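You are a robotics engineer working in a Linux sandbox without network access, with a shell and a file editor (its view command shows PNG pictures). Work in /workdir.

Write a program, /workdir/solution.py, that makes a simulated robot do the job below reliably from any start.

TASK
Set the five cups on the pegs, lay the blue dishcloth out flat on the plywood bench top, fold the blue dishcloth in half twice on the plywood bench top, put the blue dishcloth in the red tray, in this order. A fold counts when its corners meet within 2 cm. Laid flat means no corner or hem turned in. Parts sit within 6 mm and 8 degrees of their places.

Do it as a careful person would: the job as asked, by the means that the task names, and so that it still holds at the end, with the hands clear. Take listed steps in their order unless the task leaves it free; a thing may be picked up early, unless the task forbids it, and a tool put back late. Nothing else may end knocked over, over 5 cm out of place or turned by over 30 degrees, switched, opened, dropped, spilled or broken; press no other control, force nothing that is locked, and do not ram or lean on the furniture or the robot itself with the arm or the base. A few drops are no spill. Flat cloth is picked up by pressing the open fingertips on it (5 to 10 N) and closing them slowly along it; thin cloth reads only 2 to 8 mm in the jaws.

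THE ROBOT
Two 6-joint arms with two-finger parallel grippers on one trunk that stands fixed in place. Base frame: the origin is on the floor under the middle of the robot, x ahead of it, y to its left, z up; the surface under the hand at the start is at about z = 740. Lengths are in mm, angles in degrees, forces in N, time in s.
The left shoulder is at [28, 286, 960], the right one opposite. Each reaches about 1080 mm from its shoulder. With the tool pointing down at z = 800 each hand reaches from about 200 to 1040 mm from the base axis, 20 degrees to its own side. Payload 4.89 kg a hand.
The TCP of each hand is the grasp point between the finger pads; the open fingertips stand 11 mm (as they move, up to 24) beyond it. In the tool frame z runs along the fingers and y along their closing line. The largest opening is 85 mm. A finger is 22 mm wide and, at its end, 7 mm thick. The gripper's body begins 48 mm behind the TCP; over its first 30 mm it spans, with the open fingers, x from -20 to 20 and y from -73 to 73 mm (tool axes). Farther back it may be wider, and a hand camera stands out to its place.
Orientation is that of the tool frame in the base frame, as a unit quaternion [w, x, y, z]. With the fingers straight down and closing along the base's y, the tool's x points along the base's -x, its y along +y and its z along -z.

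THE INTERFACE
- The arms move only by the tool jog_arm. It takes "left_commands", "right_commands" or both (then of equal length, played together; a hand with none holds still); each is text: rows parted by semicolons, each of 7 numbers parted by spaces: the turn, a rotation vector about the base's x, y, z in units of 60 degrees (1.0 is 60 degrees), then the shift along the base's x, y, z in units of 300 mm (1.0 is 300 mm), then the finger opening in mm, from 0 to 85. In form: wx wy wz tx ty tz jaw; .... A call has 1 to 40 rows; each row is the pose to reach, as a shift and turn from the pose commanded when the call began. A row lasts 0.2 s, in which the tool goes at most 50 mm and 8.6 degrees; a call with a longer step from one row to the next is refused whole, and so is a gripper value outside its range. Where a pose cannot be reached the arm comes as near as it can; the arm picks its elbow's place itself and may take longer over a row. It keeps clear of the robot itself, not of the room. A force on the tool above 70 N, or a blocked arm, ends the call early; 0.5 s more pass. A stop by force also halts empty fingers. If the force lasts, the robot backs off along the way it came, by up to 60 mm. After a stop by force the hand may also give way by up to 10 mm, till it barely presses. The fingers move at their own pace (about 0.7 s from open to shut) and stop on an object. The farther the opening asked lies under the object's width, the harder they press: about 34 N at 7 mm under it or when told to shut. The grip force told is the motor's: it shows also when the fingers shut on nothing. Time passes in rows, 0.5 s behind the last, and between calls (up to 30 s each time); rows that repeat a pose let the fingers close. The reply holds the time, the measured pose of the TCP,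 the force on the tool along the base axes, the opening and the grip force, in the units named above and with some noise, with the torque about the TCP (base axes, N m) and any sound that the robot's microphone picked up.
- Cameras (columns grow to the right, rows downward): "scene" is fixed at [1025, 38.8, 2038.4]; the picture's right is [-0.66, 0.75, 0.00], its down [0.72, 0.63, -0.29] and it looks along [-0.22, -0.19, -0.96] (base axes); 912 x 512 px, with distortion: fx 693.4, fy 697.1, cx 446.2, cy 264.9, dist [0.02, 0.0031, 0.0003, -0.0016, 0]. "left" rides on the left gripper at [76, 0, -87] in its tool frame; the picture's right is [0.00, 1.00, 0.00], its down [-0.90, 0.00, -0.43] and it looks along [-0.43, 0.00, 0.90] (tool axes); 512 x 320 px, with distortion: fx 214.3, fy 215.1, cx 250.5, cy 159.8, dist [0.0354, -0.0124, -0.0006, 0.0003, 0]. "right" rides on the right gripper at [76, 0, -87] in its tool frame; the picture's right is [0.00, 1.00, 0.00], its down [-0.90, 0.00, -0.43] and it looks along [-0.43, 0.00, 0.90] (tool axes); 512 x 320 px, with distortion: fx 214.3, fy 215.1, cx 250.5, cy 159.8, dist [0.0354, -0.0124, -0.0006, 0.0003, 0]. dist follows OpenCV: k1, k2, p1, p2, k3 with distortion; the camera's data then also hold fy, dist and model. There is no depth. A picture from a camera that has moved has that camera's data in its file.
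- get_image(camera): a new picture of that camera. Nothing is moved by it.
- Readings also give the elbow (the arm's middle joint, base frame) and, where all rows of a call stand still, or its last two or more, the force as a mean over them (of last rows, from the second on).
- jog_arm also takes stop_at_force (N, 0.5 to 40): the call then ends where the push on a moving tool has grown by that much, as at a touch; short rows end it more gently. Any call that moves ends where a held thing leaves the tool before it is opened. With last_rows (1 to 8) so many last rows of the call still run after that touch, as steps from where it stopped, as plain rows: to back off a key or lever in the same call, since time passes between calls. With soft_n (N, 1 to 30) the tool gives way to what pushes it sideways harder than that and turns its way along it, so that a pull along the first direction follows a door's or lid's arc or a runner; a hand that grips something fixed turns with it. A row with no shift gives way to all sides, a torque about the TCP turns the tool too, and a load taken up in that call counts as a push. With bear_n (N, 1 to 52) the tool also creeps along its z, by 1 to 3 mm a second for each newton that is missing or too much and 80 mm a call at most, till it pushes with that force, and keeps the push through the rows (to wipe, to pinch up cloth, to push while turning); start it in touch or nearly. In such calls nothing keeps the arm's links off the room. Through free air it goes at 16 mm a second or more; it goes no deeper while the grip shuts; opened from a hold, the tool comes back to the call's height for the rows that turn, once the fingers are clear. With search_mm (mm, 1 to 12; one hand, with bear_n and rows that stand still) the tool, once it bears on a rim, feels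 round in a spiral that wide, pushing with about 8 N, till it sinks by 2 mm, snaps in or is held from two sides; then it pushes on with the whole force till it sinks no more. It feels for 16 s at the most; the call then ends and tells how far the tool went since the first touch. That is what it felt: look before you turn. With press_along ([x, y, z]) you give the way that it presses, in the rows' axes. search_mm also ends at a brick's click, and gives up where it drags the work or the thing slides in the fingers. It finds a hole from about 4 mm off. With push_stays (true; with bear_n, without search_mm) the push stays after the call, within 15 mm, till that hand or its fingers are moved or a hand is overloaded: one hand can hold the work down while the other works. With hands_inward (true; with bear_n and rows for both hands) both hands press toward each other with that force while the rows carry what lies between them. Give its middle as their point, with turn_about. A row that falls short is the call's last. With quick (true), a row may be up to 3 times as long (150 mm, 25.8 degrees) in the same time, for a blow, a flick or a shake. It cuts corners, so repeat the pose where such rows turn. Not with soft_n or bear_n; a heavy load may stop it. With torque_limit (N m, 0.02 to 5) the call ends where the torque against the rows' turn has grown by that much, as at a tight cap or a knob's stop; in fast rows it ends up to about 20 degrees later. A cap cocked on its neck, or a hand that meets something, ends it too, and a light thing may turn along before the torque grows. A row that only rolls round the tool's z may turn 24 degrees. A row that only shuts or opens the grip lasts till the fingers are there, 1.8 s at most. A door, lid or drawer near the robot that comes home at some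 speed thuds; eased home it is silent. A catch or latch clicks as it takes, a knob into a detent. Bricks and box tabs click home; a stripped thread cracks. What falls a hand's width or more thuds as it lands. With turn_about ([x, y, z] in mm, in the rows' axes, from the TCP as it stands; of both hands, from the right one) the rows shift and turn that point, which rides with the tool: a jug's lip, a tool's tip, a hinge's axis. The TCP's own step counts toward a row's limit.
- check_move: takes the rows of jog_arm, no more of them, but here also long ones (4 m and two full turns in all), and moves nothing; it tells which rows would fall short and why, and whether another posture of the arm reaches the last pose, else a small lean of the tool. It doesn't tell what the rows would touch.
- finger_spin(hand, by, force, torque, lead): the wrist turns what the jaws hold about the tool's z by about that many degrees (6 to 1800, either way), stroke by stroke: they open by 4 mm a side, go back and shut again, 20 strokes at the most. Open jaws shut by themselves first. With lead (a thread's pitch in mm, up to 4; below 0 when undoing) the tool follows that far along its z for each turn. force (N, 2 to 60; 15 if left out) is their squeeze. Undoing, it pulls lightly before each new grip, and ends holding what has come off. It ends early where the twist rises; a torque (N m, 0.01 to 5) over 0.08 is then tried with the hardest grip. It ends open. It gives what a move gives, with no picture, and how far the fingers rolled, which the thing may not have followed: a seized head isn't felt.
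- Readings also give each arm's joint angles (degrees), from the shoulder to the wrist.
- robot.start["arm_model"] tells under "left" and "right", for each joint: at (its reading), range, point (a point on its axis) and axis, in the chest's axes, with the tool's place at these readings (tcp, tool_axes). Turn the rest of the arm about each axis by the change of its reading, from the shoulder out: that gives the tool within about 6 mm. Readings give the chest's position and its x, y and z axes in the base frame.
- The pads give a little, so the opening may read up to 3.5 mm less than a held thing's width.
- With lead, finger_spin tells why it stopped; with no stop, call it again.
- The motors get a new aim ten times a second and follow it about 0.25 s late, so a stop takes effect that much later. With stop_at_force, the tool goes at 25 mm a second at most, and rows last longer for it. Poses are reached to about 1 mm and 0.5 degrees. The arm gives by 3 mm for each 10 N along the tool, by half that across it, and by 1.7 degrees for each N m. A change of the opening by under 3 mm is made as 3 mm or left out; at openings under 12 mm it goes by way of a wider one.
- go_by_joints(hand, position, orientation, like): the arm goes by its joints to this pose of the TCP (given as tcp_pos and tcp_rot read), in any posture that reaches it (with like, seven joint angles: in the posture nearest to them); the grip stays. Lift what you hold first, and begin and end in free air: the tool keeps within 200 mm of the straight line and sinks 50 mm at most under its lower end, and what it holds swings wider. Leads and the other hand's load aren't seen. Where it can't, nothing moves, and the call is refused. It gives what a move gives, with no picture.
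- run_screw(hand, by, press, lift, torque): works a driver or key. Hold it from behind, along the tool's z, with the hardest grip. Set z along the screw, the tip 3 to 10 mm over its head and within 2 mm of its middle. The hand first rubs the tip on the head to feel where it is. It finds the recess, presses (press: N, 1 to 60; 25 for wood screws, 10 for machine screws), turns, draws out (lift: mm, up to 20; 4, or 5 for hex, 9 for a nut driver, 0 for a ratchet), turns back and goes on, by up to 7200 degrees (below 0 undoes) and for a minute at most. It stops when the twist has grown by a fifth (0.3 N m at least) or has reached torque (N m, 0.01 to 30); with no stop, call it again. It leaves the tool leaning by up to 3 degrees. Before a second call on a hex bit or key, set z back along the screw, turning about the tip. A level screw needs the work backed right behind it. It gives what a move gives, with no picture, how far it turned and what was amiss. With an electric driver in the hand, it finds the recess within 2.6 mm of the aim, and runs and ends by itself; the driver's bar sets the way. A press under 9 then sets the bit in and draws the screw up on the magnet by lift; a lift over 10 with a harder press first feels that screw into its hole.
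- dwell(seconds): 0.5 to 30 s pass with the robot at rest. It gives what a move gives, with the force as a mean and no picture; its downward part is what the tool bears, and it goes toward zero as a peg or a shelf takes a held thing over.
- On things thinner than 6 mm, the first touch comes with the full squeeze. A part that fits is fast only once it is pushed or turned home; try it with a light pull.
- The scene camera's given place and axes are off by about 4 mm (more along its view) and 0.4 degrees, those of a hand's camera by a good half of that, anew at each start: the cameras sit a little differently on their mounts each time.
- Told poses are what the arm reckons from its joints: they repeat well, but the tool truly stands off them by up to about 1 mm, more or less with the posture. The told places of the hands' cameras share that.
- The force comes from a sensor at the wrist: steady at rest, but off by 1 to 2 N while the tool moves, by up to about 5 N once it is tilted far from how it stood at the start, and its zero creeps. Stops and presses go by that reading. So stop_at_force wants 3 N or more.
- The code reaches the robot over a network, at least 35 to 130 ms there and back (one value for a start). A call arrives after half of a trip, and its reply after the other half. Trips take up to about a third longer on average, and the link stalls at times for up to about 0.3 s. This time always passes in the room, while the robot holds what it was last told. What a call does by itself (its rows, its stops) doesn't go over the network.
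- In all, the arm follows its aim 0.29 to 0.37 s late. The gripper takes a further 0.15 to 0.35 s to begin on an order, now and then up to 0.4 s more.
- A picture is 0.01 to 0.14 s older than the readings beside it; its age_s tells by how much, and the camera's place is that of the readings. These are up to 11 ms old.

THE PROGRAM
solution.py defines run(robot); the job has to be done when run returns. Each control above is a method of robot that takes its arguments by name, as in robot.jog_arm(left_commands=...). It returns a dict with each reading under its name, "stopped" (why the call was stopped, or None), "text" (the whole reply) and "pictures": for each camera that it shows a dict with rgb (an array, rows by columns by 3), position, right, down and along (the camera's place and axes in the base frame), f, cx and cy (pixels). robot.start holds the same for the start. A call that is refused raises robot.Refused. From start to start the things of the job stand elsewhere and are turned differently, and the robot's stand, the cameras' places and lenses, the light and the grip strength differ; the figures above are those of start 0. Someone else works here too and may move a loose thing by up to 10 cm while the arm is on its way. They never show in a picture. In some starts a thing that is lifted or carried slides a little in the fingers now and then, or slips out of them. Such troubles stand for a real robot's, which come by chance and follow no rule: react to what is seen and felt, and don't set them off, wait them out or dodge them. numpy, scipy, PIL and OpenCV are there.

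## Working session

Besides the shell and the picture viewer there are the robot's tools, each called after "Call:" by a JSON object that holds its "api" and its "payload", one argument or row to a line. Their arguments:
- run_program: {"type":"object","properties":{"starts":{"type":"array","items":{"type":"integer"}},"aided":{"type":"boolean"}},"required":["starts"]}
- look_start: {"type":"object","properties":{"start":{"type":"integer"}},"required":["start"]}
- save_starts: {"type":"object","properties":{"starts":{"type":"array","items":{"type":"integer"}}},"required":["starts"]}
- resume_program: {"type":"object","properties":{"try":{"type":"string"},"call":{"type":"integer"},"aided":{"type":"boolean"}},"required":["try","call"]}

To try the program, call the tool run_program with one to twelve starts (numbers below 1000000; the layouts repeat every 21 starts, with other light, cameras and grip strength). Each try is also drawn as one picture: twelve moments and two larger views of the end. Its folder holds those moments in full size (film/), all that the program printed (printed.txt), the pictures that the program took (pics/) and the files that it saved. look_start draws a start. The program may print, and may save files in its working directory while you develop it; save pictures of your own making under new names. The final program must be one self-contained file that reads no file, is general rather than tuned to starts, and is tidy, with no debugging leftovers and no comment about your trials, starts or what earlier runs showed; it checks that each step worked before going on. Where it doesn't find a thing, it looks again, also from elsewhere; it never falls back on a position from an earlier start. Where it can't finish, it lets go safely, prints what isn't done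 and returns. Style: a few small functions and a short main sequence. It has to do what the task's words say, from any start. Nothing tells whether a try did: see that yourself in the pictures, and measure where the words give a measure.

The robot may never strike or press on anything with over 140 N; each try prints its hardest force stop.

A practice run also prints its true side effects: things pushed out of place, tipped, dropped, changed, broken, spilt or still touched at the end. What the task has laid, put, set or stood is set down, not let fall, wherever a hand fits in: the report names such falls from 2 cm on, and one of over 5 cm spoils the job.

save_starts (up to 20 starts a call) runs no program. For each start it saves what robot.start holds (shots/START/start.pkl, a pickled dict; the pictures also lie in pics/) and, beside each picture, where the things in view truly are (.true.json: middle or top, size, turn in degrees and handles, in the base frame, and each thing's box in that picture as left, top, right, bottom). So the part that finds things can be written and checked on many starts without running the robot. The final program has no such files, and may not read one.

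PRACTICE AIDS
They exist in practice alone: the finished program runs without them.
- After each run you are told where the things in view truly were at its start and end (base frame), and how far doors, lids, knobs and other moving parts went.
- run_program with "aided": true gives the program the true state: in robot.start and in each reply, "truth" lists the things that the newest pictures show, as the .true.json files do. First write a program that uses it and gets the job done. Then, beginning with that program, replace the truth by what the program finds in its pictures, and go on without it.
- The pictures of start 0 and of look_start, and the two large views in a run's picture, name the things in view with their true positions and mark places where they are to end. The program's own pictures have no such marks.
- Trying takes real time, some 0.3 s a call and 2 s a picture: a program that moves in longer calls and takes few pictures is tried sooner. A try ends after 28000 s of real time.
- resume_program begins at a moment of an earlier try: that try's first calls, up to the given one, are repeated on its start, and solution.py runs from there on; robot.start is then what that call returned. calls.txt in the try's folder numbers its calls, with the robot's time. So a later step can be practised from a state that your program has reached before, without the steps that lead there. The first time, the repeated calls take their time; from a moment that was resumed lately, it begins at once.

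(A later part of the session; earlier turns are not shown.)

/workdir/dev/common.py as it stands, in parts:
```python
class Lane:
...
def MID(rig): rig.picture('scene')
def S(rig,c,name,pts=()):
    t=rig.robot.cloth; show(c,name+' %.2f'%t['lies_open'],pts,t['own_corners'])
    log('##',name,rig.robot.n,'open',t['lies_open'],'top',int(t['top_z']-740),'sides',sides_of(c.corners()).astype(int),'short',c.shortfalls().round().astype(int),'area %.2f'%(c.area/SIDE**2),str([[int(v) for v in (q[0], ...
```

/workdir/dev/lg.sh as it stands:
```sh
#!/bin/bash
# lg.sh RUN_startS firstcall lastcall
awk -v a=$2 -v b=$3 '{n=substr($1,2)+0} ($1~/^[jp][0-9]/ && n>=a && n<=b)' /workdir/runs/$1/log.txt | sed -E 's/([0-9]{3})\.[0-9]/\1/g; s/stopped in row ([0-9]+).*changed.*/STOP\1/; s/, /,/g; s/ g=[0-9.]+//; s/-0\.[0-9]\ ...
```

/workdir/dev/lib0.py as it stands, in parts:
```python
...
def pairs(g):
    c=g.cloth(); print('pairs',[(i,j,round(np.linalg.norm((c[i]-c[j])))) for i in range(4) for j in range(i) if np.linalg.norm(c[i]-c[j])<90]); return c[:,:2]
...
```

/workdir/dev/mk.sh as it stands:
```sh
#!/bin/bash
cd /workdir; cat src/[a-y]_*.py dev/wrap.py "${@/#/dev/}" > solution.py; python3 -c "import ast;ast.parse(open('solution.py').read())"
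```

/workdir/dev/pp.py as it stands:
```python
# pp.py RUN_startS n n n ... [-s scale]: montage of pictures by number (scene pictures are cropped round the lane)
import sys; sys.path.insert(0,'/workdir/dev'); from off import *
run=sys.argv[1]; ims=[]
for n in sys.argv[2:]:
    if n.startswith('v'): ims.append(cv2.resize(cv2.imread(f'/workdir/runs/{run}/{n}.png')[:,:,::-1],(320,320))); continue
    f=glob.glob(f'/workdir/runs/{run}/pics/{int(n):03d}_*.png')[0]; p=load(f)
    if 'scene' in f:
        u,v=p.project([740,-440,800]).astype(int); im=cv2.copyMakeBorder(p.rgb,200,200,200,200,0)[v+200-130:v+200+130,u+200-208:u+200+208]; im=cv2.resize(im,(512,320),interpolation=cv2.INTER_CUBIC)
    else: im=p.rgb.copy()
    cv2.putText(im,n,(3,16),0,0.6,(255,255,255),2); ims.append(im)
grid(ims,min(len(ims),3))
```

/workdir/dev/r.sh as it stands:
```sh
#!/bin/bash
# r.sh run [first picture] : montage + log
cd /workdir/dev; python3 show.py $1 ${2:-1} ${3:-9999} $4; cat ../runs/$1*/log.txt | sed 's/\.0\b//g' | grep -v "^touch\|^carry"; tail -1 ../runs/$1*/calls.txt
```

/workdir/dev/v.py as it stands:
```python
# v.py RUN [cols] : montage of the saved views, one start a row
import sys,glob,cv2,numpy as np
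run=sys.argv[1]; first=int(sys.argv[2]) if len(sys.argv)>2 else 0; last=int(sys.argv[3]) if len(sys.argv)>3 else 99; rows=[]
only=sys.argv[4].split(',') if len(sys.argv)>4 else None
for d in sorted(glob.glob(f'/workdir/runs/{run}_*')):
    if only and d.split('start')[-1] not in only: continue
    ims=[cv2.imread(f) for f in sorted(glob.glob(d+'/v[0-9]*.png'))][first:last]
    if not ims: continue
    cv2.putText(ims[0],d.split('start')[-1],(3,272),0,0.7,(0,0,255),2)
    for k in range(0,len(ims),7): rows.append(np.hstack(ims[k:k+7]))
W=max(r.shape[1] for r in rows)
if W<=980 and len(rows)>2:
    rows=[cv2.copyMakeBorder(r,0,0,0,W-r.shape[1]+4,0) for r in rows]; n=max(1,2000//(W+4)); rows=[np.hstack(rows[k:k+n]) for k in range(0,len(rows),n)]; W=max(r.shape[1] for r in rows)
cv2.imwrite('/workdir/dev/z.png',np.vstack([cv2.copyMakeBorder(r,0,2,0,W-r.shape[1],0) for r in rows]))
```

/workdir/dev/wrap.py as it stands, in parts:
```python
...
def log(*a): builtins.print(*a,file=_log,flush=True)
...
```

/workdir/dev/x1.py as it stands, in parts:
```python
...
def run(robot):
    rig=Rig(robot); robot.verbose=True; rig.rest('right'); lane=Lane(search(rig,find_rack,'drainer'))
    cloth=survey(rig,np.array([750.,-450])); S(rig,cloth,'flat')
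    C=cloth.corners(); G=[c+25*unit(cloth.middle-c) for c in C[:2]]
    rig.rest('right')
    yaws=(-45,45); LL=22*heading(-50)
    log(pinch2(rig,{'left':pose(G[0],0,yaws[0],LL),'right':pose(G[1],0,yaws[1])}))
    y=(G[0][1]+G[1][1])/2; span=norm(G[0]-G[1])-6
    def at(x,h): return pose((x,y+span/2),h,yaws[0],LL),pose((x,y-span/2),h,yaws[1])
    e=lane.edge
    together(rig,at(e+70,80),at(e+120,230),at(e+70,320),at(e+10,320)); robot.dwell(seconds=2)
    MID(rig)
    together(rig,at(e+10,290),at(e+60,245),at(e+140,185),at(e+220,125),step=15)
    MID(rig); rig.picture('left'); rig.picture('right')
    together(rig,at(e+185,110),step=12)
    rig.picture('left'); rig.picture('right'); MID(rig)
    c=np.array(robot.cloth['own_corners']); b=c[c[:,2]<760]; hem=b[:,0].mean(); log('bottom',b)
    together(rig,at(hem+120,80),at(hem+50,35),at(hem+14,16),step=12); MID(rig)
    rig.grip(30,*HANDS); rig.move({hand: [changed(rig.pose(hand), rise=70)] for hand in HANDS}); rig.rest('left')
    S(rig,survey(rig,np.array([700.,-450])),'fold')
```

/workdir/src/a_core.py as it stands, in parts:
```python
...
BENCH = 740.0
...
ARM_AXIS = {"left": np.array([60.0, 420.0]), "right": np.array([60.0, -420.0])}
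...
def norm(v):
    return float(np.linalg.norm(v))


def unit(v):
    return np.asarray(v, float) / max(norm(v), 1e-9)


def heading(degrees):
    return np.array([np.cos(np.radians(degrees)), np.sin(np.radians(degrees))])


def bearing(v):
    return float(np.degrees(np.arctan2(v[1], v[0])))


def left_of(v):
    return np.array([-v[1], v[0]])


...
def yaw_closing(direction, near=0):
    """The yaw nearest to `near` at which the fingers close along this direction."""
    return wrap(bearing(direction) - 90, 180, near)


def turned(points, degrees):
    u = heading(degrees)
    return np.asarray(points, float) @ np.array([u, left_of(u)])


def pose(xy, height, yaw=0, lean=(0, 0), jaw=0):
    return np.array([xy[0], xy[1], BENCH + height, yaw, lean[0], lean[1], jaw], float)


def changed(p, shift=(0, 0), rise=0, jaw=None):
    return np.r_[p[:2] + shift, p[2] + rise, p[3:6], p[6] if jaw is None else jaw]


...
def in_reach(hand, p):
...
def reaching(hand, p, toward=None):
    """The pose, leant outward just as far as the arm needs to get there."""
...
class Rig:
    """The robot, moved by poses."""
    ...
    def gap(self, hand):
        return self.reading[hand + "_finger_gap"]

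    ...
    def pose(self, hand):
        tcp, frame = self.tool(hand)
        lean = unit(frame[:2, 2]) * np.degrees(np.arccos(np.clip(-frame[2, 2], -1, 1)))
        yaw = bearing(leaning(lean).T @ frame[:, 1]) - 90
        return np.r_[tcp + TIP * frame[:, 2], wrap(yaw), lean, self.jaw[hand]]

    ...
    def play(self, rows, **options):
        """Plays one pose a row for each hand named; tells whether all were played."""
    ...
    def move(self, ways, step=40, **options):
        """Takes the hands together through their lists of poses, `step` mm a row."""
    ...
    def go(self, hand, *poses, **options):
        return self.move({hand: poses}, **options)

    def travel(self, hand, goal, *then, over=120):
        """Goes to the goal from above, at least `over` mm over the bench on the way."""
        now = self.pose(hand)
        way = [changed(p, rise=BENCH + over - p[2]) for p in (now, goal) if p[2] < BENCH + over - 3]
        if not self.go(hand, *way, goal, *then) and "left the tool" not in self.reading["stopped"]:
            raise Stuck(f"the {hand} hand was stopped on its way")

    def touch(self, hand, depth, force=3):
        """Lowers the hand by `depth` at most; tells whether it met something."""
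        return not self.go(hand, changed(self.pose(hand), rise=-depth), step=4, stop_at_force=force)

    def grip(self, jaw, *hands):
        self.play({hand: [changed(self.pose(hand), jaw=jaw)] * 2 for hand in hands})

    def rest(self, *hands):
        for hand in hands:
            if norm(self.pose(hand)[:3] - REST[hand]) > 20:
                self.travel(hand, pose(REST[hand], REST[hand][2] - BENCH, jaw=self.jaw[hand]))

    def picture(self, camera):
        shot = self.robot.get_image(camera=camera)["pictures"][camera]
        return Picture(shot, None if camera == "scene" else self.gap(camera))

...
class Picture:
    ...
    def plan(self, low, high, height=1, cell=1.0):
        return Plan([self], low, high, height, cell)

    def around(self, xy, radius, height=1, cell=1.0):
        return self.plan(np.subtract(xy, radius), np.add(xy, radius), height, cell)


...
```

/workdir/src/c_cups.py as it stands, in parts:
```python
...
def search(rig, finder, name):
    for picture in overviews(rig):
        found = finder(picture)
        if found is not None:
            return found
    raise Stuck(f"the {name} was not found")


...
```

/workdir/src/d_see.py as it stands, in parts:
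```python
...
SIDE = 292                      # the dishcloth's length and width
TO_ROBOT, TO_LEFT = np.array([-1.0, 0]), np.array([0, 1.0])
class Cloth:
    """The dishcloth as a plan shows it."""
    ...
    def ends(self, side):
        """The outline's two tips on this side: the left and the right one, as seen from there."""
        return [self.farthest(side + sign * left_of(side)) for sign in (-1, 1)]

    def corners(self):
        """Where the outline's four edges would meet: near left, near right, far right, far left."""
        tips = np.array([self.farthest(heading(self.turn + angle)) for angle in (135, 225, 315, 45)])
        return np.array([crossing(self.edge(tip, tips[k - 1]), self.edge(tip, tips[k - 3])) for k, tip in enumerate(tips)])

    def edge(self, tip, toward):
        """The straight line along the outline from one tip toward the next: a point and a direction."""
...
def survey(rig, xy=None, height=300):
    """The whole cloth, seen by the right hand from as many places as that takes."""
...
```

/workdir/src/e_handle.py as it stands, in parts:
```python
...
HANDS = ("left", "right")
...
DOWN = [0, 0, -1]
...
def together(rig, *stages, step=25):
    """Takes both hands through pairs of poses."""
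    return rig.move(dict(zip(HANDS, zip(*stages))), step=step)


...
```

View /workdir/dev/z.png

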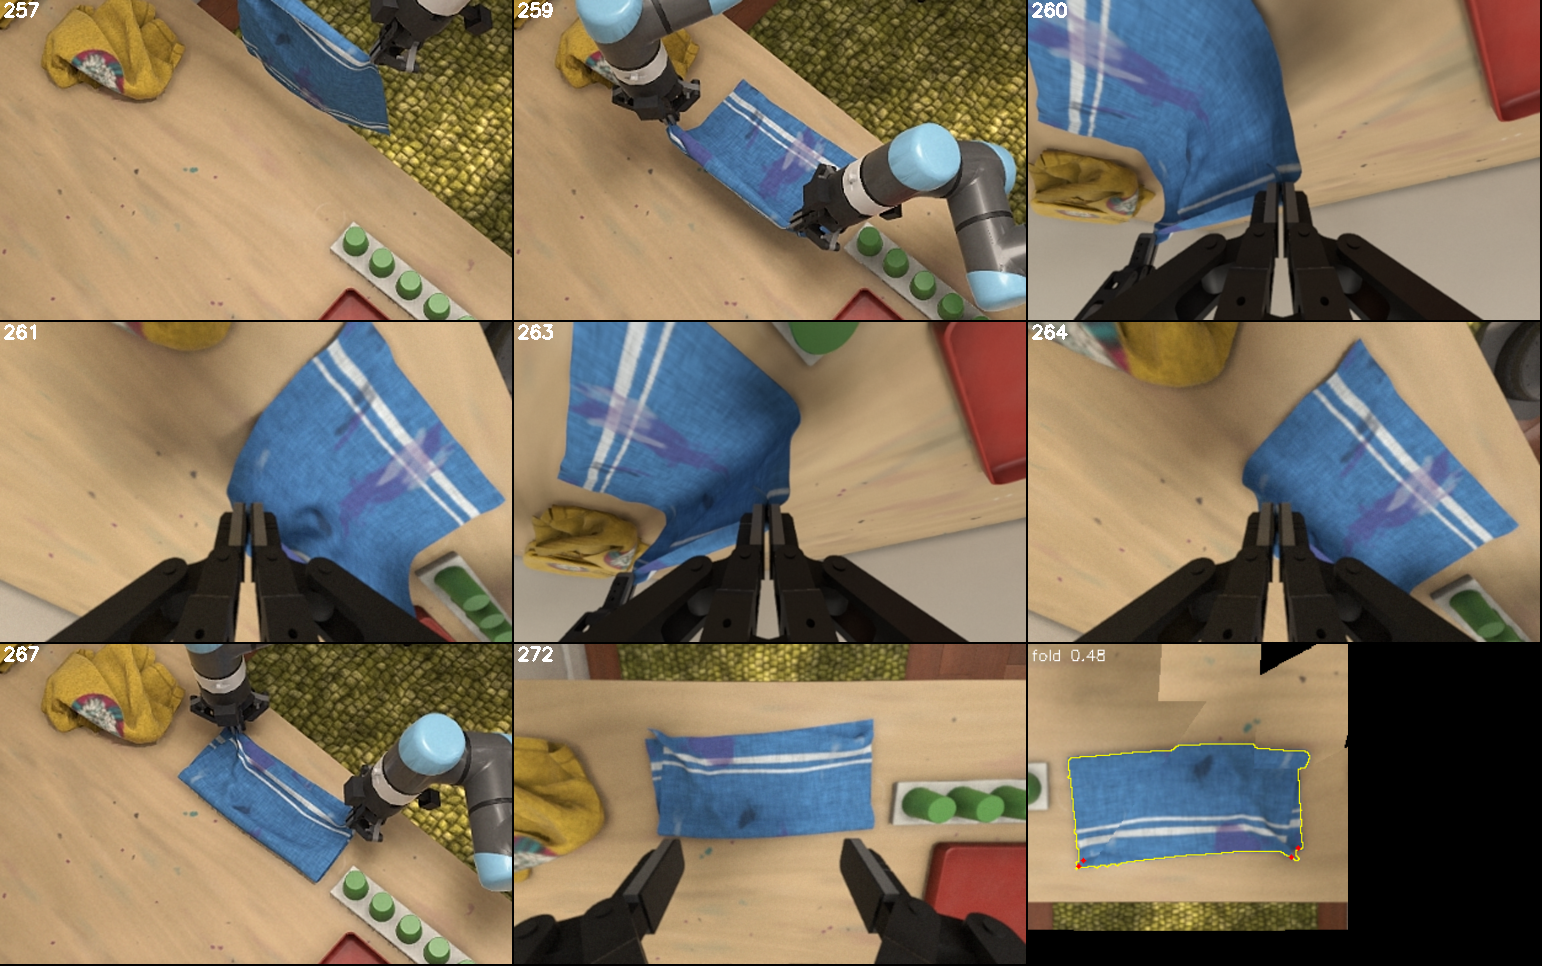

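```bash
cd /workdir && python3 - <<'E'
s=open('dev/x1.py').read()
a=s.index("    y=(G[0][1]+G[1][1])/2")
s=s[:a]+'''    y=(G[0][1]+G[1][1])/2; span=norm(G[0]-G[1])-13
    def at(x,h): return pose((x,y+span/2),h,yaws[0],LL),pose((x,y-span/2),h,yaws[1])
    e=lane.edge
    together(rig,at(e+70,80),at(e+120,230),at(e+70,310),at(e+10,310)); robot.dwell(seconds=2)
    together(rig,at(e+10,290),at(e+60,245),at(e+140,185),at(e+220,125),at(e+155,108),step=15)
    under=Cloth(rig.picture('right').plan((e-20,y-230),(e+140,y+230),2)); B=under.ends(TO_ROBOT); log('bottom',B)
    mid=(B[0]+B[1])/2; u=unit(B[0]-B[1]); v=-left_of(u); t=bearing(v)
    def over(d,h,s=span): return pose(mid+d*v+u*s/2,h,yaws[0]+t,LL),pose(mid+d*v-u*s/2,h,yaws[1]+t)
    together(rig,over(65,65),over(26,18),over(18,5),step=10); MID(rig)
    rows=[over(18,3,span+w) for w in (0,0,0,3,6,8,8)]
    rig.play({hand:[changed(r[k],jaw=j) for r,j in zip(rows,(0,0,15,30,42,42,42))] for k,hand in enumerate(HANDS)},bear_n=3,press_along=DOWN)
    rig.move({hand: [changed(rig.pose(hand), rise=70)] for hand in HANDS}); rig.rest('left')
    S(rig,survey(rig,np.array([700.,-450])),'fold')
'''
open('dev/x1.py','w').write(s)
E
dev/mk.sh common.py x1.py
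cat > dev/last.sh <<'E'
#!/bin/bash
cd /workdir; R=$(ls runs | tail -1); echo $R; [ -n "$1" ] && dev/lg.sh $R $1 $2 ${3:-130}; grep -h "real\|Error\|Stuck\|!!\|##\|^[a-zA-Z]" runs/$R/log.txt | cut -c1-200; ls runs/$R/pics | grep png | sed 's/.png//; s/_right/r/; s/_left/l/; s/_scene/s/' | tr '\n' ' '
E
chmod +x dev/last.sh
```

```text
(no output)
```

Call:
{"api": "resume_program", "payload": {
  "try": "034_start0",
  "call": 199,
  "aided": true
}}

```text
start 0: the program ran to its end; ended at 513 s after 26 calls; force stops 0; side effects: none; picture: runs/036_start0/film.png
truly, at the start (base frame, mm): cup drainer middle [729.0, -135.0, 761.0], turned -89.0 degrees; green dosing cup middle [644.0, 54.0, 760.0], turned 39.0 degrees; green dosing cup middle [629.0, -21.0, 760.0], turned 103.0 degrees; green dosing cup middle [772.0, -428.0, 760.0], turned -113.0 degrees; green dosing cup middle [648.0, -202.0, 760.0], turned -86.0 degrees; green dosing cup middle [651.0, -364.0, 760.0], turned 156.0 degrees; blue dishcloth middle [942.0, -350.0, 757.0], its own corners [[910.0, -305.0, 741.0], [880.0, -431.0, 754.0], [956.0, -463.0, 741.0], [1032.0, -296.0, 741.0]], 32% lying open; plywood bench top top [888.0, -336.0, 740.0], turned -90.0 degrees; cloth tray top [896.0, -95.0, 744.0], turned -90.0 degrees; white squeeze bottle middle [748.0, 90.0, 778.0], turned -82.0 degrees; purple tip cap middle [663.0, 187.0, 748.0], turned -180.0 degrees; pink nozzle middle [728.0, 177.0, 757.0], turned -180.0 degrees; black tip cap middle [663.0, 242.0, 748.0], turned -180.0 degrees; white nozzle middle [728.0, 239.0, 757.0], turned 180.0 degrees; purple squeeze bottle middle [838.0, 90.0, 778.0], turned -101.0 degrees; white tip cap middle [663.0, 297.0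, 748.0], turned -180.0 degrees
truly, at the end (base frame, mm): cup drainer middle [728.0, -135.0, 761.0], turned -89.0 degrees; green dosing cup middle [724.0, -24.0, 772.0], turned 101.0 degrees; green dosing cup middle [725.0, -79.0, 772.0], turned -165.0 degrees; green dosing cup middle [728.0, -244.0, 772.0], turned -13.0 degrees; green dosing cup middle [726.0, -134.0, 772.0], turned 5.0 degrees; green dosing cup middle [727.0, -190.0, 772.0], turned -107.0 degrees; blue dishcloth middle [720.0, -447.0, 744.0], its own corners [[668.0, -596.0, 752.0], [666.0, -603.0, 746.0], [633.0, -307.0, 741.0], [637.0, -321.0, 744.0]], 51% lying open; plywood bench top top [888.0, -336.0, 740.0], turned -90.0 degrees; cloth tray top [896.0, -95.0, 744.0], turned -90.0 degrees; black tip cap middle [663.0, 242.0, 748.0], turned -180.0 degrees; purple tip cap middle [663.0, 187.0, 748.0], turned -180.0 degrees; white tip cap middle [663.0, 297.0, 748.0], turned -180.0 degrees; pink tip cap middle [663.0, 352.0, 748.0], turned -180.0 degrees; red tray middle [896.0, -95.0, 752.0], turned -90.0 degrees; white nozzle middle [728.0, 239.0, 757.0], turned 180.0 degrees; pink nozzle middle [728.0, 177.0, 757.0], turned -180.0 degrees
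```

```bash
cd /workdir && dev/last.sh 13 30; R=$(ls runs | tail -1); python3 dev/pp.py $R $(ls runs/$R/pics | grep png | cut -c1-3 | tail -4 | head -3)
```

```text
036_start0
j13 t=482 l [625,-316,774] gap=2.1 
j13 t=482 r [632,-571,774] gap=2.8 
j14 t=486 l [587,-317,1071] gap=2.1 F=[0,1.1,1.1] 
j14 t=486 r [593,-571,1073] gap=2.8 
j15 t=495 l [731,-316,871] gap=2.1 F=[1.4,0,0] 
j15 t=495 r [738,-570,872] gap=2.8 
p16 right [[724,-585,861],[668,-604,748],[631,-318,742],[722,-321,836]] 0.51 863
j17 t=499 l [648,-327,771] gap=2.1 F=[3.3,0,8.6] 
j17 t=499 r [682,-579,768] gap=2.8 
p18 scene [[670,-595,758],[668,-606,748],[623,-320,744],[639,-338,744]] 0.48 765
j19 t=502 l [645,-323,767] gap=42.3 F=[0,0,2.4] 
j19 t=502 r [683,-583,765] gap=42.7 F=[0,0,2.4] 
j20 t=503 l [645,-323,836] gap=42.3 F=[0,0,1.1] 
j20 t=503 r [683,-583,834] gap=42.3 
j21 t=507 l [500,229,984] gap=42.3 
j22 t=510 r [716,-450,938] gap=85.0 F=[1.3,0,0] 
p23 right [[668,-596,752],[666,-603,746],[633,-307,741],[637,-321,744]] 0.51 756
j24 t=512 r [804,-327,938] gap=85.0 F=[1.5,0,0] 
p25 right [[668,-596,752],[666,-603,746],[633,-307,741],[637,-321,744]] 0.51 756
## flat 6 open 0.97 top 12 sides [296 287 283 291] short [1 0 3 2] area 1.01 [[620,-591,4],[908,-587,1],[911,-301,8],[616,-299,1]]
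True
bottom [array([ 632. , -313.3]), array([ 668. , -605.3])]
## fold 25 open 0.51 top 16 sides [301 144 305 143] short [1 1 2 1] area 0.53 [[668,-596,12],[666,-603,6],[633,-307,1],[637,-321,4]]
real 114 robot 512.4
241r 243s 245r 247r 259r 261s 266r 268r 
```

View /workdir/dev/z.png

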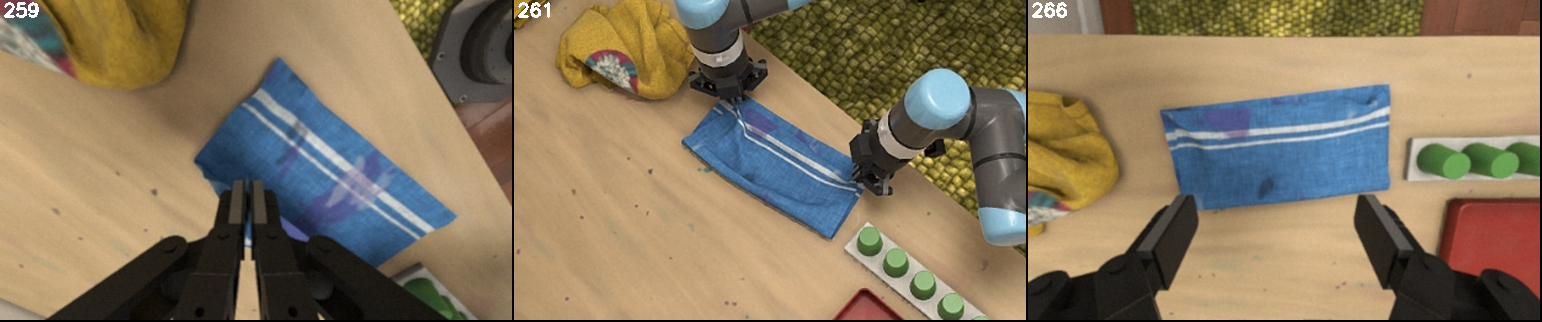

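```bash
cd /workdir && cat dev/e19.py dev/e20.py dev/e22.py; cat dev/r2.sh; grep -n "APEX\|PULL" -r runs/030*/solution.py 2>/dev/null | head -3; ls runs/030*
```

```text
def run(robot):
    g=Rig(robot); h='left'; xy=np.array([698,-295.]); u=unit([-41,-283])
    R=level(h,xy,u); print(R.round(2)); p=np.r_[xy,741]-24*R[:,2]
    check(g,h,[reachable(h,(*xy,880),R),(p+[0,0,50],R),(p,R)])
    check(g,h,[reachable(h,(*xy,z),ori(0)) for z in (880,800,741)])
    check(g,h,[reachable(h,(*xy,z),tilt(-50,20)@ori(0)) for z in (880,800,741)])
    g.path(h,[reachable(h,(*xy,880),R)+(40,),(p+[0,0,50],R,40)]); print(g.last['text'])
    h='right'; g.path(h,[(None,None,40)]*3+[((800,-400,950),None,40)])
    g.path('left',[((550,100,1000),ori(0),40)])
    for t in (50,70,90):
      for yaw in (90,-90):
        R=tilt(0,t)@ori(yaw); print(t,yaw); check(g,h,[(np.array([560,-380,900.]),ori(yaw)),(np.array([545,-380,745.]),R)])
def run(robot):
    g=Rig(robot); c=g.cloth()[:,:2]
    h='right'; u=unit(c[0]-c[1]); v=np.array([u[1],-u[0]])
    a=(c[1]+c[2])/2+70*v+35*u; o=a+185*u
    slide(g,h,[(o+rz(t)[:2,:2]@(a-o),t-90) for t in range(0,91,5)]); park(g); c=pairs(g)
    n=(c[0]+c[3])/2; u=unit((c[1]+c[2])/2-n); a=n+45*u+70*perp(u); b=np.array([583-25+45,a[1]])
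    slide(g,h,[(a,0),(b,0)]); g.path(h,[((700,-520,950),ori(0),40)]); c=pairs(g)
    g.path('right',[((660,-380,870),ori(0,180,20),85)]); g.pic('right')
import re
def ok(g,h,way):
    p0,R0=g.pos(h),g.rot(h)
    txt=';'.join(' '.join(f'{v:.5f}' for v in (*(Rot.from_matrix(R@R0.T).as_rotvec(degrees=True)/60),*((p-p0)/300),40)) for p,R,*_ in way)
    t=g.r.check_move(**{h+'_commands':txt})['text']
    return None if 'every row' in t else t
def run(robot):
    g=Rig(robot)
    for h,ys,azs in (('right',(-380,-480,-590,-680),(-50,-25,0,25,50)),('left',(-300,-400,-500),(-60,-40,-20,0))):
        for y in ys:
            out=[]
            for az in azs:
                yaw=az+(90 if az<0 else -90)
                ts=list(range(35,95,5))
                t=ok(g,h,[T((545,y,800),tilt(az,30)@ori(yaw))]+[T((545,y,738),tilt(az,k)@ori(yaw)) for k in ts])
                if t is None: out.append(f'{az}:all')
                else:
                    rows=[int(v) for v in re.findall(r'\d+',t.split('(')[0])]
                    out.append(f"{az}:{[k for i,k in enumerate(ts) if i+2 not in rows][:1]}-{[k for i,k in enumerate(ts) if i+2 not in rows][-1:]} {t.split('(')[1][7:40].split(';')[0][-12:]}")
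            print(h,y,out)
#!/bin/bash
cd /workdir/dev; i=0; for r in $1; do ./r.sh $r $2 $3 $4; cp z.png z_$i.png; i=$((i+1)); done
python3 -c "
import cv2,numpy as np
a=[cv2.imread(f'z_{k}.png') for k in range($i)]; W=max(x.shape[1] for x in a)
cv2.imwrite('z.png',np.vstack([cv2.copyMakeBorder(x,0,4,0,W-x.shape[1],0) for x in a]))"
212:SIDE=58;PULL=70;BACK=5;APEX=112;ZE=16;TE=38
220:    a=a-PULL*u
226:        way.append(T((*(a+(b-a)*s),741+APEX*np.sin(th)+ZE*s),R(max(-TE,min(35,90-np.degrees(th))))))
calls.txt
film
film.png
log.txt
pics
printed.txt
solution.py
```

```bash
cd /workdir && cat > src/e_handle.py <<'E'


# ---------------------------------------------------------------- handling the cloth

HANDS = ("left", "right")
DOWN = [0, 0, -1]
INSET = 25                      # from a corner to where it is pinched


def slide(rig, *way):
    """Presses the open right hand lightly on the cloth and takes it through the (place, yaw) pairs."""
    at, yaw = way[0]
    rig.travel("right", pose(at, 65, yaw, jaw=70), pose(at, 20, yaw, jaw=70), over=90)
    rig.touch("right", 40)
    height = rig.pose("right")[2] - BENCH
    rig.go("right", *[pose(xy, height, yaw, jaw=70) for xy, yaw in way[1:]], step=12, bear_n=4, press_along=DOWN)
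    rig.go("right", changed(rig.pose("right"), rise=30), changed(rig.pose("right"), rise=80), step=25)


def shift(rig, lane, cloth, by, turn=0):
    """Slides the cloth by so much and turns it about its middle, pulling near its leading edge."""
    def moved(xy):
        return cloth.middle + by + turned(xy - cloth.middle, turn)

    way = unit(by)
    depth = ndimage.distance_transform_edt(cloth.mask)[cloth.mask] * cloth.plan.cell
    spots = cloth.points[depth > min(55, 0.85 * depth.max())]
    ashore = np.minimum(spots[:, 0], moved(spots)[:, 0]) - lane.edge - 18 - 35 * abs(way[1])
    ahead, aside = turned(spots - cloth.middle, -bearing(way)).T
    at = spots[np.argmax(ahead - 2 * abs(aside) + 9 * np.minimum(ashore, 0))]
    yaw = yaw_closing(left_of(way), -turn / 2)
    round_the_rack = [((at[0], moved(at)[1]), yaw + turn)] if by[0] < -60 and by[1] < -10 else []
    slide(rig, (at, yaw), *round_the_rack, (moved(at), yaw + turn))


def together(rig, *stages, step=25, **options):
    """Takes both hands through pairs of poses."""
    return rig.move(dict(zip(HANDS, zip(*stages))), step=step, **options)


def spreading(poses, steps):
    """Rows for both hands: at each step they stand so much farther apart, with such an opening."""
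    apart = unit(poses[0][:2] - poses[1][:2]) / 2
    return {hand: [changed(p, side * wider * apart, jaw=jaw) for wider, jaw in steps]
            for hand, p, side in zip(HANDS, poses, (1, -1))}


def pinch(rig, poses):
    """Pinches up the cloth with both hands at once; tells whether both hold some."""
    for hand, p in zip(HANDS, poses):
        p = reaching(hand, changed(p, jaw=40))
        rig.travel(hand, changed(p, rise=80), changed(p, rise=16))
        rig.touch(hand, 30)
    down = [rig.pose(hand) for hand in HANDS]
    rig.play(spreading(down, ((0, 40), (-6, 40), (-12, 40), (-12, 20), (-12, 0), (-12, 0))), bear_n=7, press_along=DOWN)
    together(rig, [changed(rig.pose(hand), rise=12) for hand in HANDS], step=6)
    return holds(rig, *HANDS)


def holds(rig, *hands):
    return all(rig.gap(hand) > 1.2 for hand in hands)


def smooth_out(rig):
    """Lets go of both pinches on the bench, stroking their ridges flat."""
    down = [rig.pose(hand) for hand in HANDS]
    rig.play(spreading(down, ((0, 0), (0, 0), (4, 15), (10, 30), (16, 36), (20, 36), (20, 36))), bear_n=3, press_along=DOWN)
    together(rig, [changed(rig.pose(hand), rise=70) for hand in HANDS])
    rig.rest("left")


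def slanted(xy, height, azimuth, tilt, jaw=0):
    """A pose with one finger over the other, pointing along the azimuth."""
    return pose(xy, height, azimuth - 90, tilt * heading(azimuth), jaw)


def nip(rig, xy, azimuth):
    """Takes cloth that overhangs the bench's edge by its faces; tells whether it is held."""
    def stages(*steps):
        return [slanted(xy - back * heading(azimuth), height, azimuth, tilt, jaw) for back, height, tilt, jaw in steps]

    rig.travel("right", *stages((40, 100, 35, 60)), over=100)
    rig.go("right", *stages((38, 30, 48, 60), (30, -5, 55, 60)), step=25)
    rig.go("right", *stages((-12, -5, 55, 60)), step=12)
    rig.go("right", *stages((-12, 0, 55, 50), (-11, 4, 55, 40), (-6, 5, 55, 24), (0, 4, 55, 12), (0, 4, 55, 0), (0, 4, 55, 0)))
    rig.grip(0, "right")
    return holds(rig, "right")


def let_slip(rig, away, rise=4):
    """Opens a face grip a little and draws the fingers off the cloth's edge."""
    held = rig.pose("right")
    rig.grip(20, "right")
    rig.go("right", changed(held, 30 * away, rise, 20), changed(held, 40 * away, 70, 20), step=10)


def left_reach(y, height):
    """How far out the left hand gets at this y."""
    return next((x for x in range(900, 600, -5)
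                 if in_reach("left", pose((x, y), height, 0, 50 * unit(np.array([x, y]) - ARM_AXIS["left"])))), 600)
E
cat > src/g_fold.py <<'E'


# ---------------------------------------------------------------- folding

ALONG = -18                     # where the right hand can point with the fingers low at the bench's edge
OVERHANG, BITE = 30, 22         # how far an end is slid over the edge, and how much of it the fingers take


def carrying(middle, turn, span, height):
    """Both hands' poses with the near hem held between them."""
    return [pose(middle + side * span / 2 * heading(turn + 90), height, turn - side * 45) for side in (1, -1)]


def fold_sheet(rig, lane, cloth):
    """Hangs the cloth by its near corners, lays its lower half outward and the upper half back over it."""
    grips = [corner + INSET * unit(cloth.middle - corner) for corner in cloth.corners()[:2]]
    middle, span = (grips[0] + grips[1]) / 2, norm(grips[0] - grips[1])
    rig.rest("right")
    pinch(rig, carrying(middle, bearing(grips[0] - grips[1]) - 90, span, 0))
    span -= 12

    def over_lane(*way):
        return [carrying(np.array([lane.edge + out, middle[1]]), 0, span, height) for out, height in way]

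    together(rig, *over_lane((70, 80), (120, 230), (70, 310), (10, 310)))
    rig.robot.dwell(seconds=2)
    together(rig, *over_lane((10, 290), (60, 245), (140, 185), (220, 125), (155, 108)), step=15)
    under = Cloth(rig.picture("right").plan((lane.edge - 20, middle[1] - 230), (lane.edge + 140, middle[1] + 230), 2))
    left, right = under.ends(TO_ROBOT)
    log('bottom', left, right)
    turn = bearing(left - right) - 90
    hem = (left + right) / 2 + SKEW * heading(turn - 90)
    together(rig, *[carrying(hem + out * heading(turn), turn, span, height) for out, height in ((65, 65), (26, 20), (18, 8))], step=10)
    smooth_out(rig)


def swing_strip(rig, strip):
    """Turns the strip, which lies across, about its left end till it points away from the robot."""
    pivot = strip.middle + 75 * heading(strip.turn + 90)
    slide(rig, *[(pivot + 185 * heading(angle), angle) for angle in np.linspace(strip.turn - 90, ALONG, 10)])


def near_spot(cloth):
    """The place on the near end at which the layers are taken."""
    left, right = cloth.corners()[:2]
    return right + 58 * unit(left - right)


def take_near_end(rig, lane, cloth):
    """Slides the near end over the bench's edge and takes all its layers by their faces."""
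    for _ in range(4):
        turn = ALONG - cloth.turn
        spot = cloth.middle + turned(near_spot(cloth) - cloth.middle, turn)
        by = np.array([lane.edge - OVERHANG, lane.left - 115]) - spot
        if abs(by[0]) < 6 and -10 < by[1] < 60 and abs(turn) < 8:
            break
        shift(rig, lane, cloth, by * [1, by[1] < 0 or by[1] > 50], turn)
        cloth = survey(rig, cloth.middle + by * [1, 0], 220); S(rig, cloth, 'overhang')
    spot, along = near_spot(cloth), heading(cloth.turn)
    bite = (lane.edge - 8 - spot[0]) / along[0]
    nip(rig, spot + bite * along, ALONG)
    return cloth, bite


def fold_strip(rig, lane, strip):
    """Carries the strip's near end over to its far end."""
    strip, bite = take_near_end(rig, lane, strip)
    along = heading(strip.turn)
    start = rig.pose("right")[:2] - 70 * along
    end = start + (SIDE - 2 * bite) * along

    def arc(first, last):
        return [slanted(start + (end - start) * (1 - np.cos(np.radians(angle))) / 2, 112 * np.sin(np.radians(angle)) + angle / 11,
                        strip.turn, np.clip(90 - angle, -38, 35)) for angle in range(first, last + 1, 9)]

    rig.go("right", slanted(start, 30, strip.turn, 35), step=15)
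    rig.go("right", *arc(27, 90))
    far = Cloth(rig.picture("right").around(end + bite * along, 110, 4))
    right, left = far.ends(along)
    log('far', left, right, 'guess', end)
    end = right + 58 * unit(left - right) - (bite + BACK) * along
    log('end', end, bite)
    rig.go("right", *arc(99, 180)); MID(rig)
    let_slip(rig, along)
E
cat > src/h_tray.py <<'E'


# ---------------------------------------------------------------- the tray

def turn_packet(rig, lane, packet):
    """Turns the side with four hems, which lies to the right, toward the robot."""
    goal = np.array([lane.edge + 110, packet.middle[1]])
    slide(rig, (packet.middle, packet.turn + 90), (goal, ALONG))


def lay_in_tray(rig, lane, packet):
    """Hangs the packet by its near side, lands its far side in the tray and lays it down toward the robot."""
    tray = search(rig, find_tray, "tray")
    packet, bite = take_near_end(rig, lane, packet)
    drop, along = SIDE / 2 - bite, heading(tray[2])
    spot = rig.pose("right")[:2]
    far = tray[:2] + SIDE / 4 * along + 15 * left_of(along) * ASIDE

    def over_tray(*way):
        return [slanted(far - back * along, 4 + height, tray[2], tilt) for back, height, tilt in way]

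    rig.go("right", slanted(spot, 40, ALONG, 40), slanted(spot + (60, 0), drop + 10, ALONG, 25),
           slanted(spot + (150, 0), drop + 80, tray[2], 20), *over_tray((5, drop + 80, 20)), step=25)
    rig.robot.dwell(seconds=1); MID(rig); rig.picture('right')
    rig.go("right", *over_tray((5, drop + 5, 20), (30, drop - 22, 25), (drop - 25, 40, 35), (drop, 12, 38)), step=10); MID(rig); rig.picture('right')
    let_slip(rig, -along, 22)
E
cat > dev/x2.py <<'E'
SKEW=0; BACK=5; ASIDE=-1
@dev
def run(robot):
    rig=Rig(robot); robot.verbose=True; rig.rest('right'); lane=Lane(search(rig,find_rack,'drainer'))
    cloth=survey(rig,np.array([750.,-450])); S(rig,cloth,'flat')
    fold_sheet(rig,lane,cloth); strip=survey(rig,np.array([720.,-450]),260); S(rig,strip,'fold1')
    swing_strip(rig,strip); strip=survey(rig,strip.middle+(70,50),260); S(rig,strip,'swung')
    fold_strip(rig,lane,strip); packet=survey(rig,np.array([720.,-450]),220); S(rig,packet,'fold2')
    turn_packet(rig,lane,packet); packet=survey(rig,packet.middle,220); S(rig,packet,'turned')
    lay_in_tray(rig,lane,packet); packet=survey(rig,np.array([896.,-95]),220); S(rig,packet,'tray'); rig.rest('right')
E
python3 - <<'E'
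s=open('/workdir/dev/common.py').read()
s=s.replace("""'area %.2f'%(c.area/SIDE**2),""","""'area %.2f'%(c.area/SIDE**2),'span',int(max(norm(np.subtract(a,b)) for a in t['own_corners'] for b in t['own_corners'])),""")
open('/workdir/dev/common.py','w').write(s)
E
dev/mk.sh common.py x2.py
```

```text
(no output)
```

Call:
{"api": "resume_program", "payload": {
  "try": "034_start0",
  "call": 199,
  "aided": true
}}

```text
start 0: the program ran to its end; ended at 656 s after 97 calls; force stops 0; side effects: none; picture: runs/037_start0/film.png
truly, at the start (base frame, mm): cup drainer middle [729.0, -135.0, 761.0], turned -89.0 degrees; green dosing cup middle [644.0, 54.0, 760.0], turned 39.0 degrees; green dosing cup middle [629.0, -21.0, 760.0], turned 103.0 degrees; green dosing cup middle [772.0, -428.0, 760.0], turned -113.0 degrees; green dosing cup middle [648.0, -202.0, 760.0], turned -86.0 degrees; green dosing cup middle [651.0, -364.0, 760.0], turned 156.0 degrees; blue dishcloth middle [942.0, -350.0, 757.0], its own corners [[910.0, -305.0, 741.0], [880.0, -431.0, 754.0], [956.0, -463.0, 741.0], [1032.0, -296.0, 741.0]], 32% lying open; plywood bench top top [888.0, -336.0, 740.0], turned -90.0 degrees; cloth tray top [896.0, -95.0, 744.0], turned -90.0 degrees; white squeeze bottle middle [748.0, 90.0, 778.0], turned -82.0 degrees; purple tip cap middle [663.0, 187.0, 748.0], turned -180.0 degrees; pink nozzle middle [728.0, 177.0, 757.0], turned -180.0 degrees; black tip cap middle [663.0, 242.0, 748.0], turned -180.0 degrees; white nozzle middle [728.0, 239.0, 757.0], turned 180.0 degrees; purple squeeze bottle middle [838.0, 90.0, 778.0], turned -101.0 degrees; white tip cap middle [663.0, 297.0, 748.0], turned -180.0 degrees
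truly, at the end (base frame, mm): cup drainer middle [727.0, -135.0, 761.0], turned -89.0 degrees; green dosing cup middle [722.0, -25.0, 772.0], turned 101.0 degrees; green dosing cup middle [724.0, -79.0, 772.0], turned -165.0 degrees; green dosing cup middle [727.0, -244.0, 772.0], turned -13.0 degrees; green dosing cup middle [725.0, -134.0, 772.0], turned 15.0 degrees; green dosing cup middle [725.0, -190.0, 772.0], turned -107.0 degrees; blue dishcloth middle [897.0, -85.0, 751.0], its own corners [[824.0, -132.0, 749.0], [822.0, -143.0, 745.0], [818.0, -155.0, 749.0], [831.0, -160.0, 746.0]], 26% lying open; plywood bench top top [888.0, -336.0, 740.0], turned -90.0 degrees; cloth tray top [896.0, -95.0, 744.0], turned -90.0 degrees; black tip cap middle [663.0, 242.0, 748.0], turned -180.0 degrees; purple tip cap middle [663.0, 187.0, 748.0], turned -180.0 degrees; white tip cap middle [663.0, 297.0, 748.0], turned -180.0 degrees; pink tip cap middle [663.0, 352.0, 748.0], turned -180.0 degrees; white nozzle middle [728.0, 239.0, 757.0], turned 180.0 degrees; pink nozzle middle [728.0, 177.0, 757.0], turned -180.0 degrees; black nozzle middle [728.0, 301.0, 757.0], turned 180.0 degrees
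```

```bash
cd /workdir && dev/last.sh; python3 dev/v.py 037
```

```text
037_start0
## flat 6 open 0.97 top 12 sides [296 287 283 291] short [1 0 3 2] area 1.01 span 410 [[620,-591,4],[908,-587,1],[911,-301,8],[616,-299,1]]
bottom [ 605.  -314.3] [ 643.  -607.3]
## fold1 24 open 0.51 top 18 sides [294 143 299 149] short [2 1 2 1] area 0.53 span 293 [[646,-598,15],[643,-609,8],[599,-319,1],[611,-321,5]]
## swung 34 open 0.51 top 18 sides [151 296 145 288] short [1 2 1 1] area 0.52 span 296 [[860,-512,12],[867,-520,8],[591,-412,1],[599,-403,5]]
## overhang 44 open 0.51 top 17 sides [149 289 145 297] short [ 2 12  1  1] area 0.52 span 285 [[810,-547,12],[817,-555,8],[551,-465,-29],[551,-454,-19]]
far [ 784.6 -403.2] [ 733.6 -541.2] guess [ 747.6 -474.8]
end [ 729.9 -478.9] 20.107859674049063
## fold2 60 open 0.26 top 34 sides [159 159 144 146] short [4 2 6 8] area 0.27 span 27 [[726,-535,12],[732,-543,6],[747,-549,19],[752,-541,7]]
## turned 68 open 0.26 top 33 sides [173 158 130 146] short [ 3 12  1  1] area 0.27 span 30 [[646,-529,12],[645,-541,4],[646,-555,12],[658,-556,6]]
## overhang 77 open 0.27 top 32 sides [165 161 131 151] short [ 2 15  0  2] area 0.27 span 28 [[560,-430,11],[554,-439,-4],[545,-451,10],[556,-457,3]]
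## tray 94 open 0.26 top 34 sides [154 161 161 163] short [ 0  4  3 10] area 0.31 span 29 [[824,-132,9],[822,-143,5],[818,-155,9],[831,-160,6]]
real 277 robot 655.5
241r 243s 245r 247r 259r 266r 268r 274r 276r 278r 285r 287r 289r 298r 300s 304r 306r 312r 314r 315s 321r 323r 332s 333r 335s 336r 340r 342r 
```

View /workdir/dev/z.png

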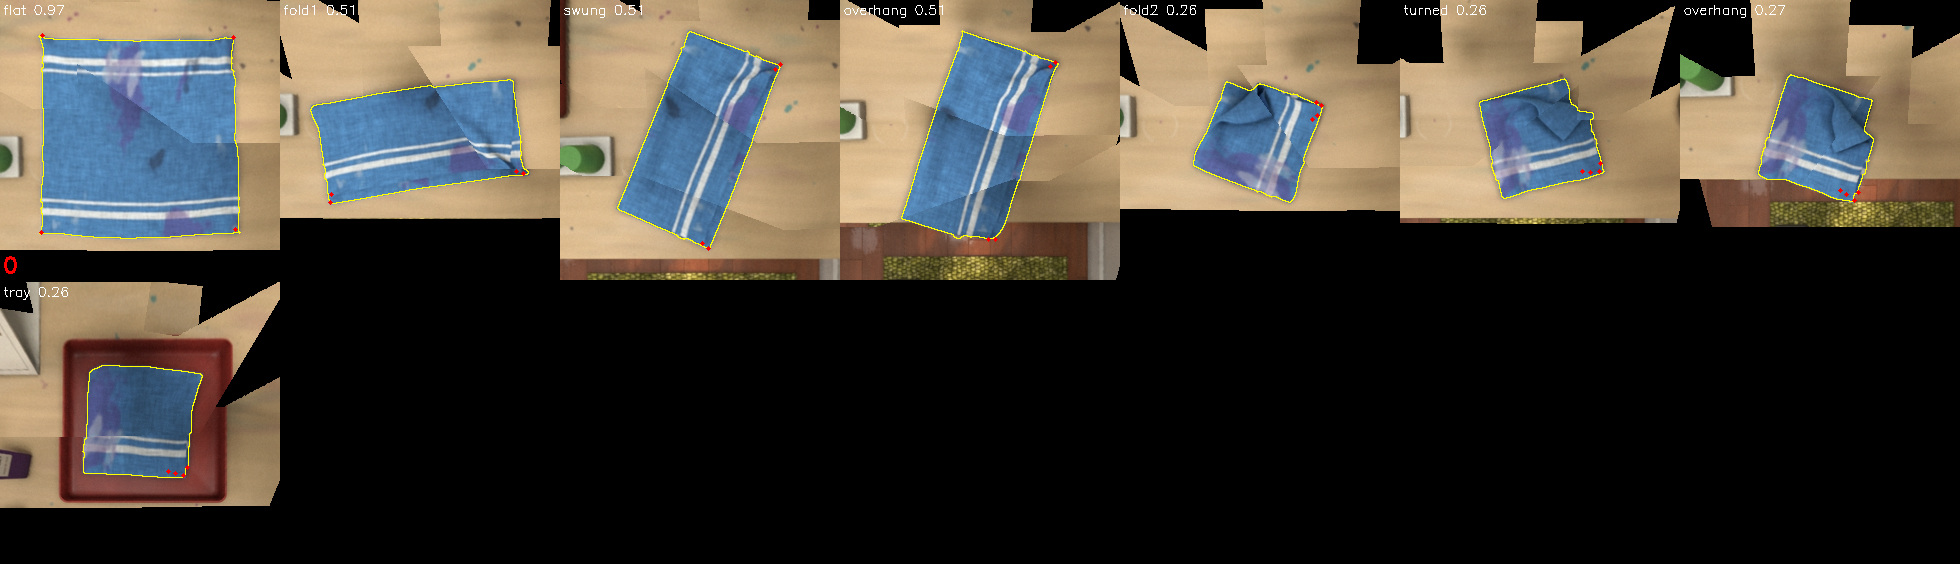

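```bash
cd /workdir && dev/lg.sh 037_start0 44 60 120; python3 dev/pp.py 037_start0 266 298 300 304 333 336
```

```text
p44 right [[810,-547,752],[817,-555,748],[551,-465,711],[551,-454,721]] 0.51 757
j45 t=553 r [523,-401,860] gap=60.5 F=[-1.0,-2.8,0] 
j46 t=555 r [528,-402,748] gap=60.5 F=[-2.7,-2.9,0] 
j47 t=556 r [567,-416,748] gap=60.5 F=[-3.0,-2.8,0] 
j48 t=559 r [556,-411,758] gap=2.8 F=[-2.3,-2.9,0] 
j49 t=560 r [556,-411,758] gap=2.8 F=[-2.5,-2.9,0] 
j50 t=562 r [494,-391,789] gap=2.8 F=[-1.2,-2.2,0] 
j51 t=565 r [628,-435,884] gap=2.8 
p52 right [[725,-535,752],[731,-542,747],[598,-461,848],[623,-483,888]] 0.29 889
j53 t=568 r [744,-483,775] gap=2.8 F=[2.3,2.3,0] 
p54 scene [[724,-534,753],[732,-542,747],[698,-505,764],[742,-532,773]] 0.24 781
j55 t=570 r [744,-483,775] gap=19.6 F=[2.2,2.5,0] 
j56 t=573 r [782,-496,845] gap=19.6 F=[2.0,2.2,-1.4] 
j57 t=578 r [736,-450,859] gap=85.0 F=[1.7,0,0] 
p58 right [[726,-535,752],[732,-543,746],[747,-549,759],[752,-541,747]] 0.26 774
j59 t=580 r [798,-535,859] gap=85.0 F=[1.4,0,0] 
p60 right [[726,-535,752],[732,-543,746],[747,-549,759],[752,-541,747]] 0.26 774
```

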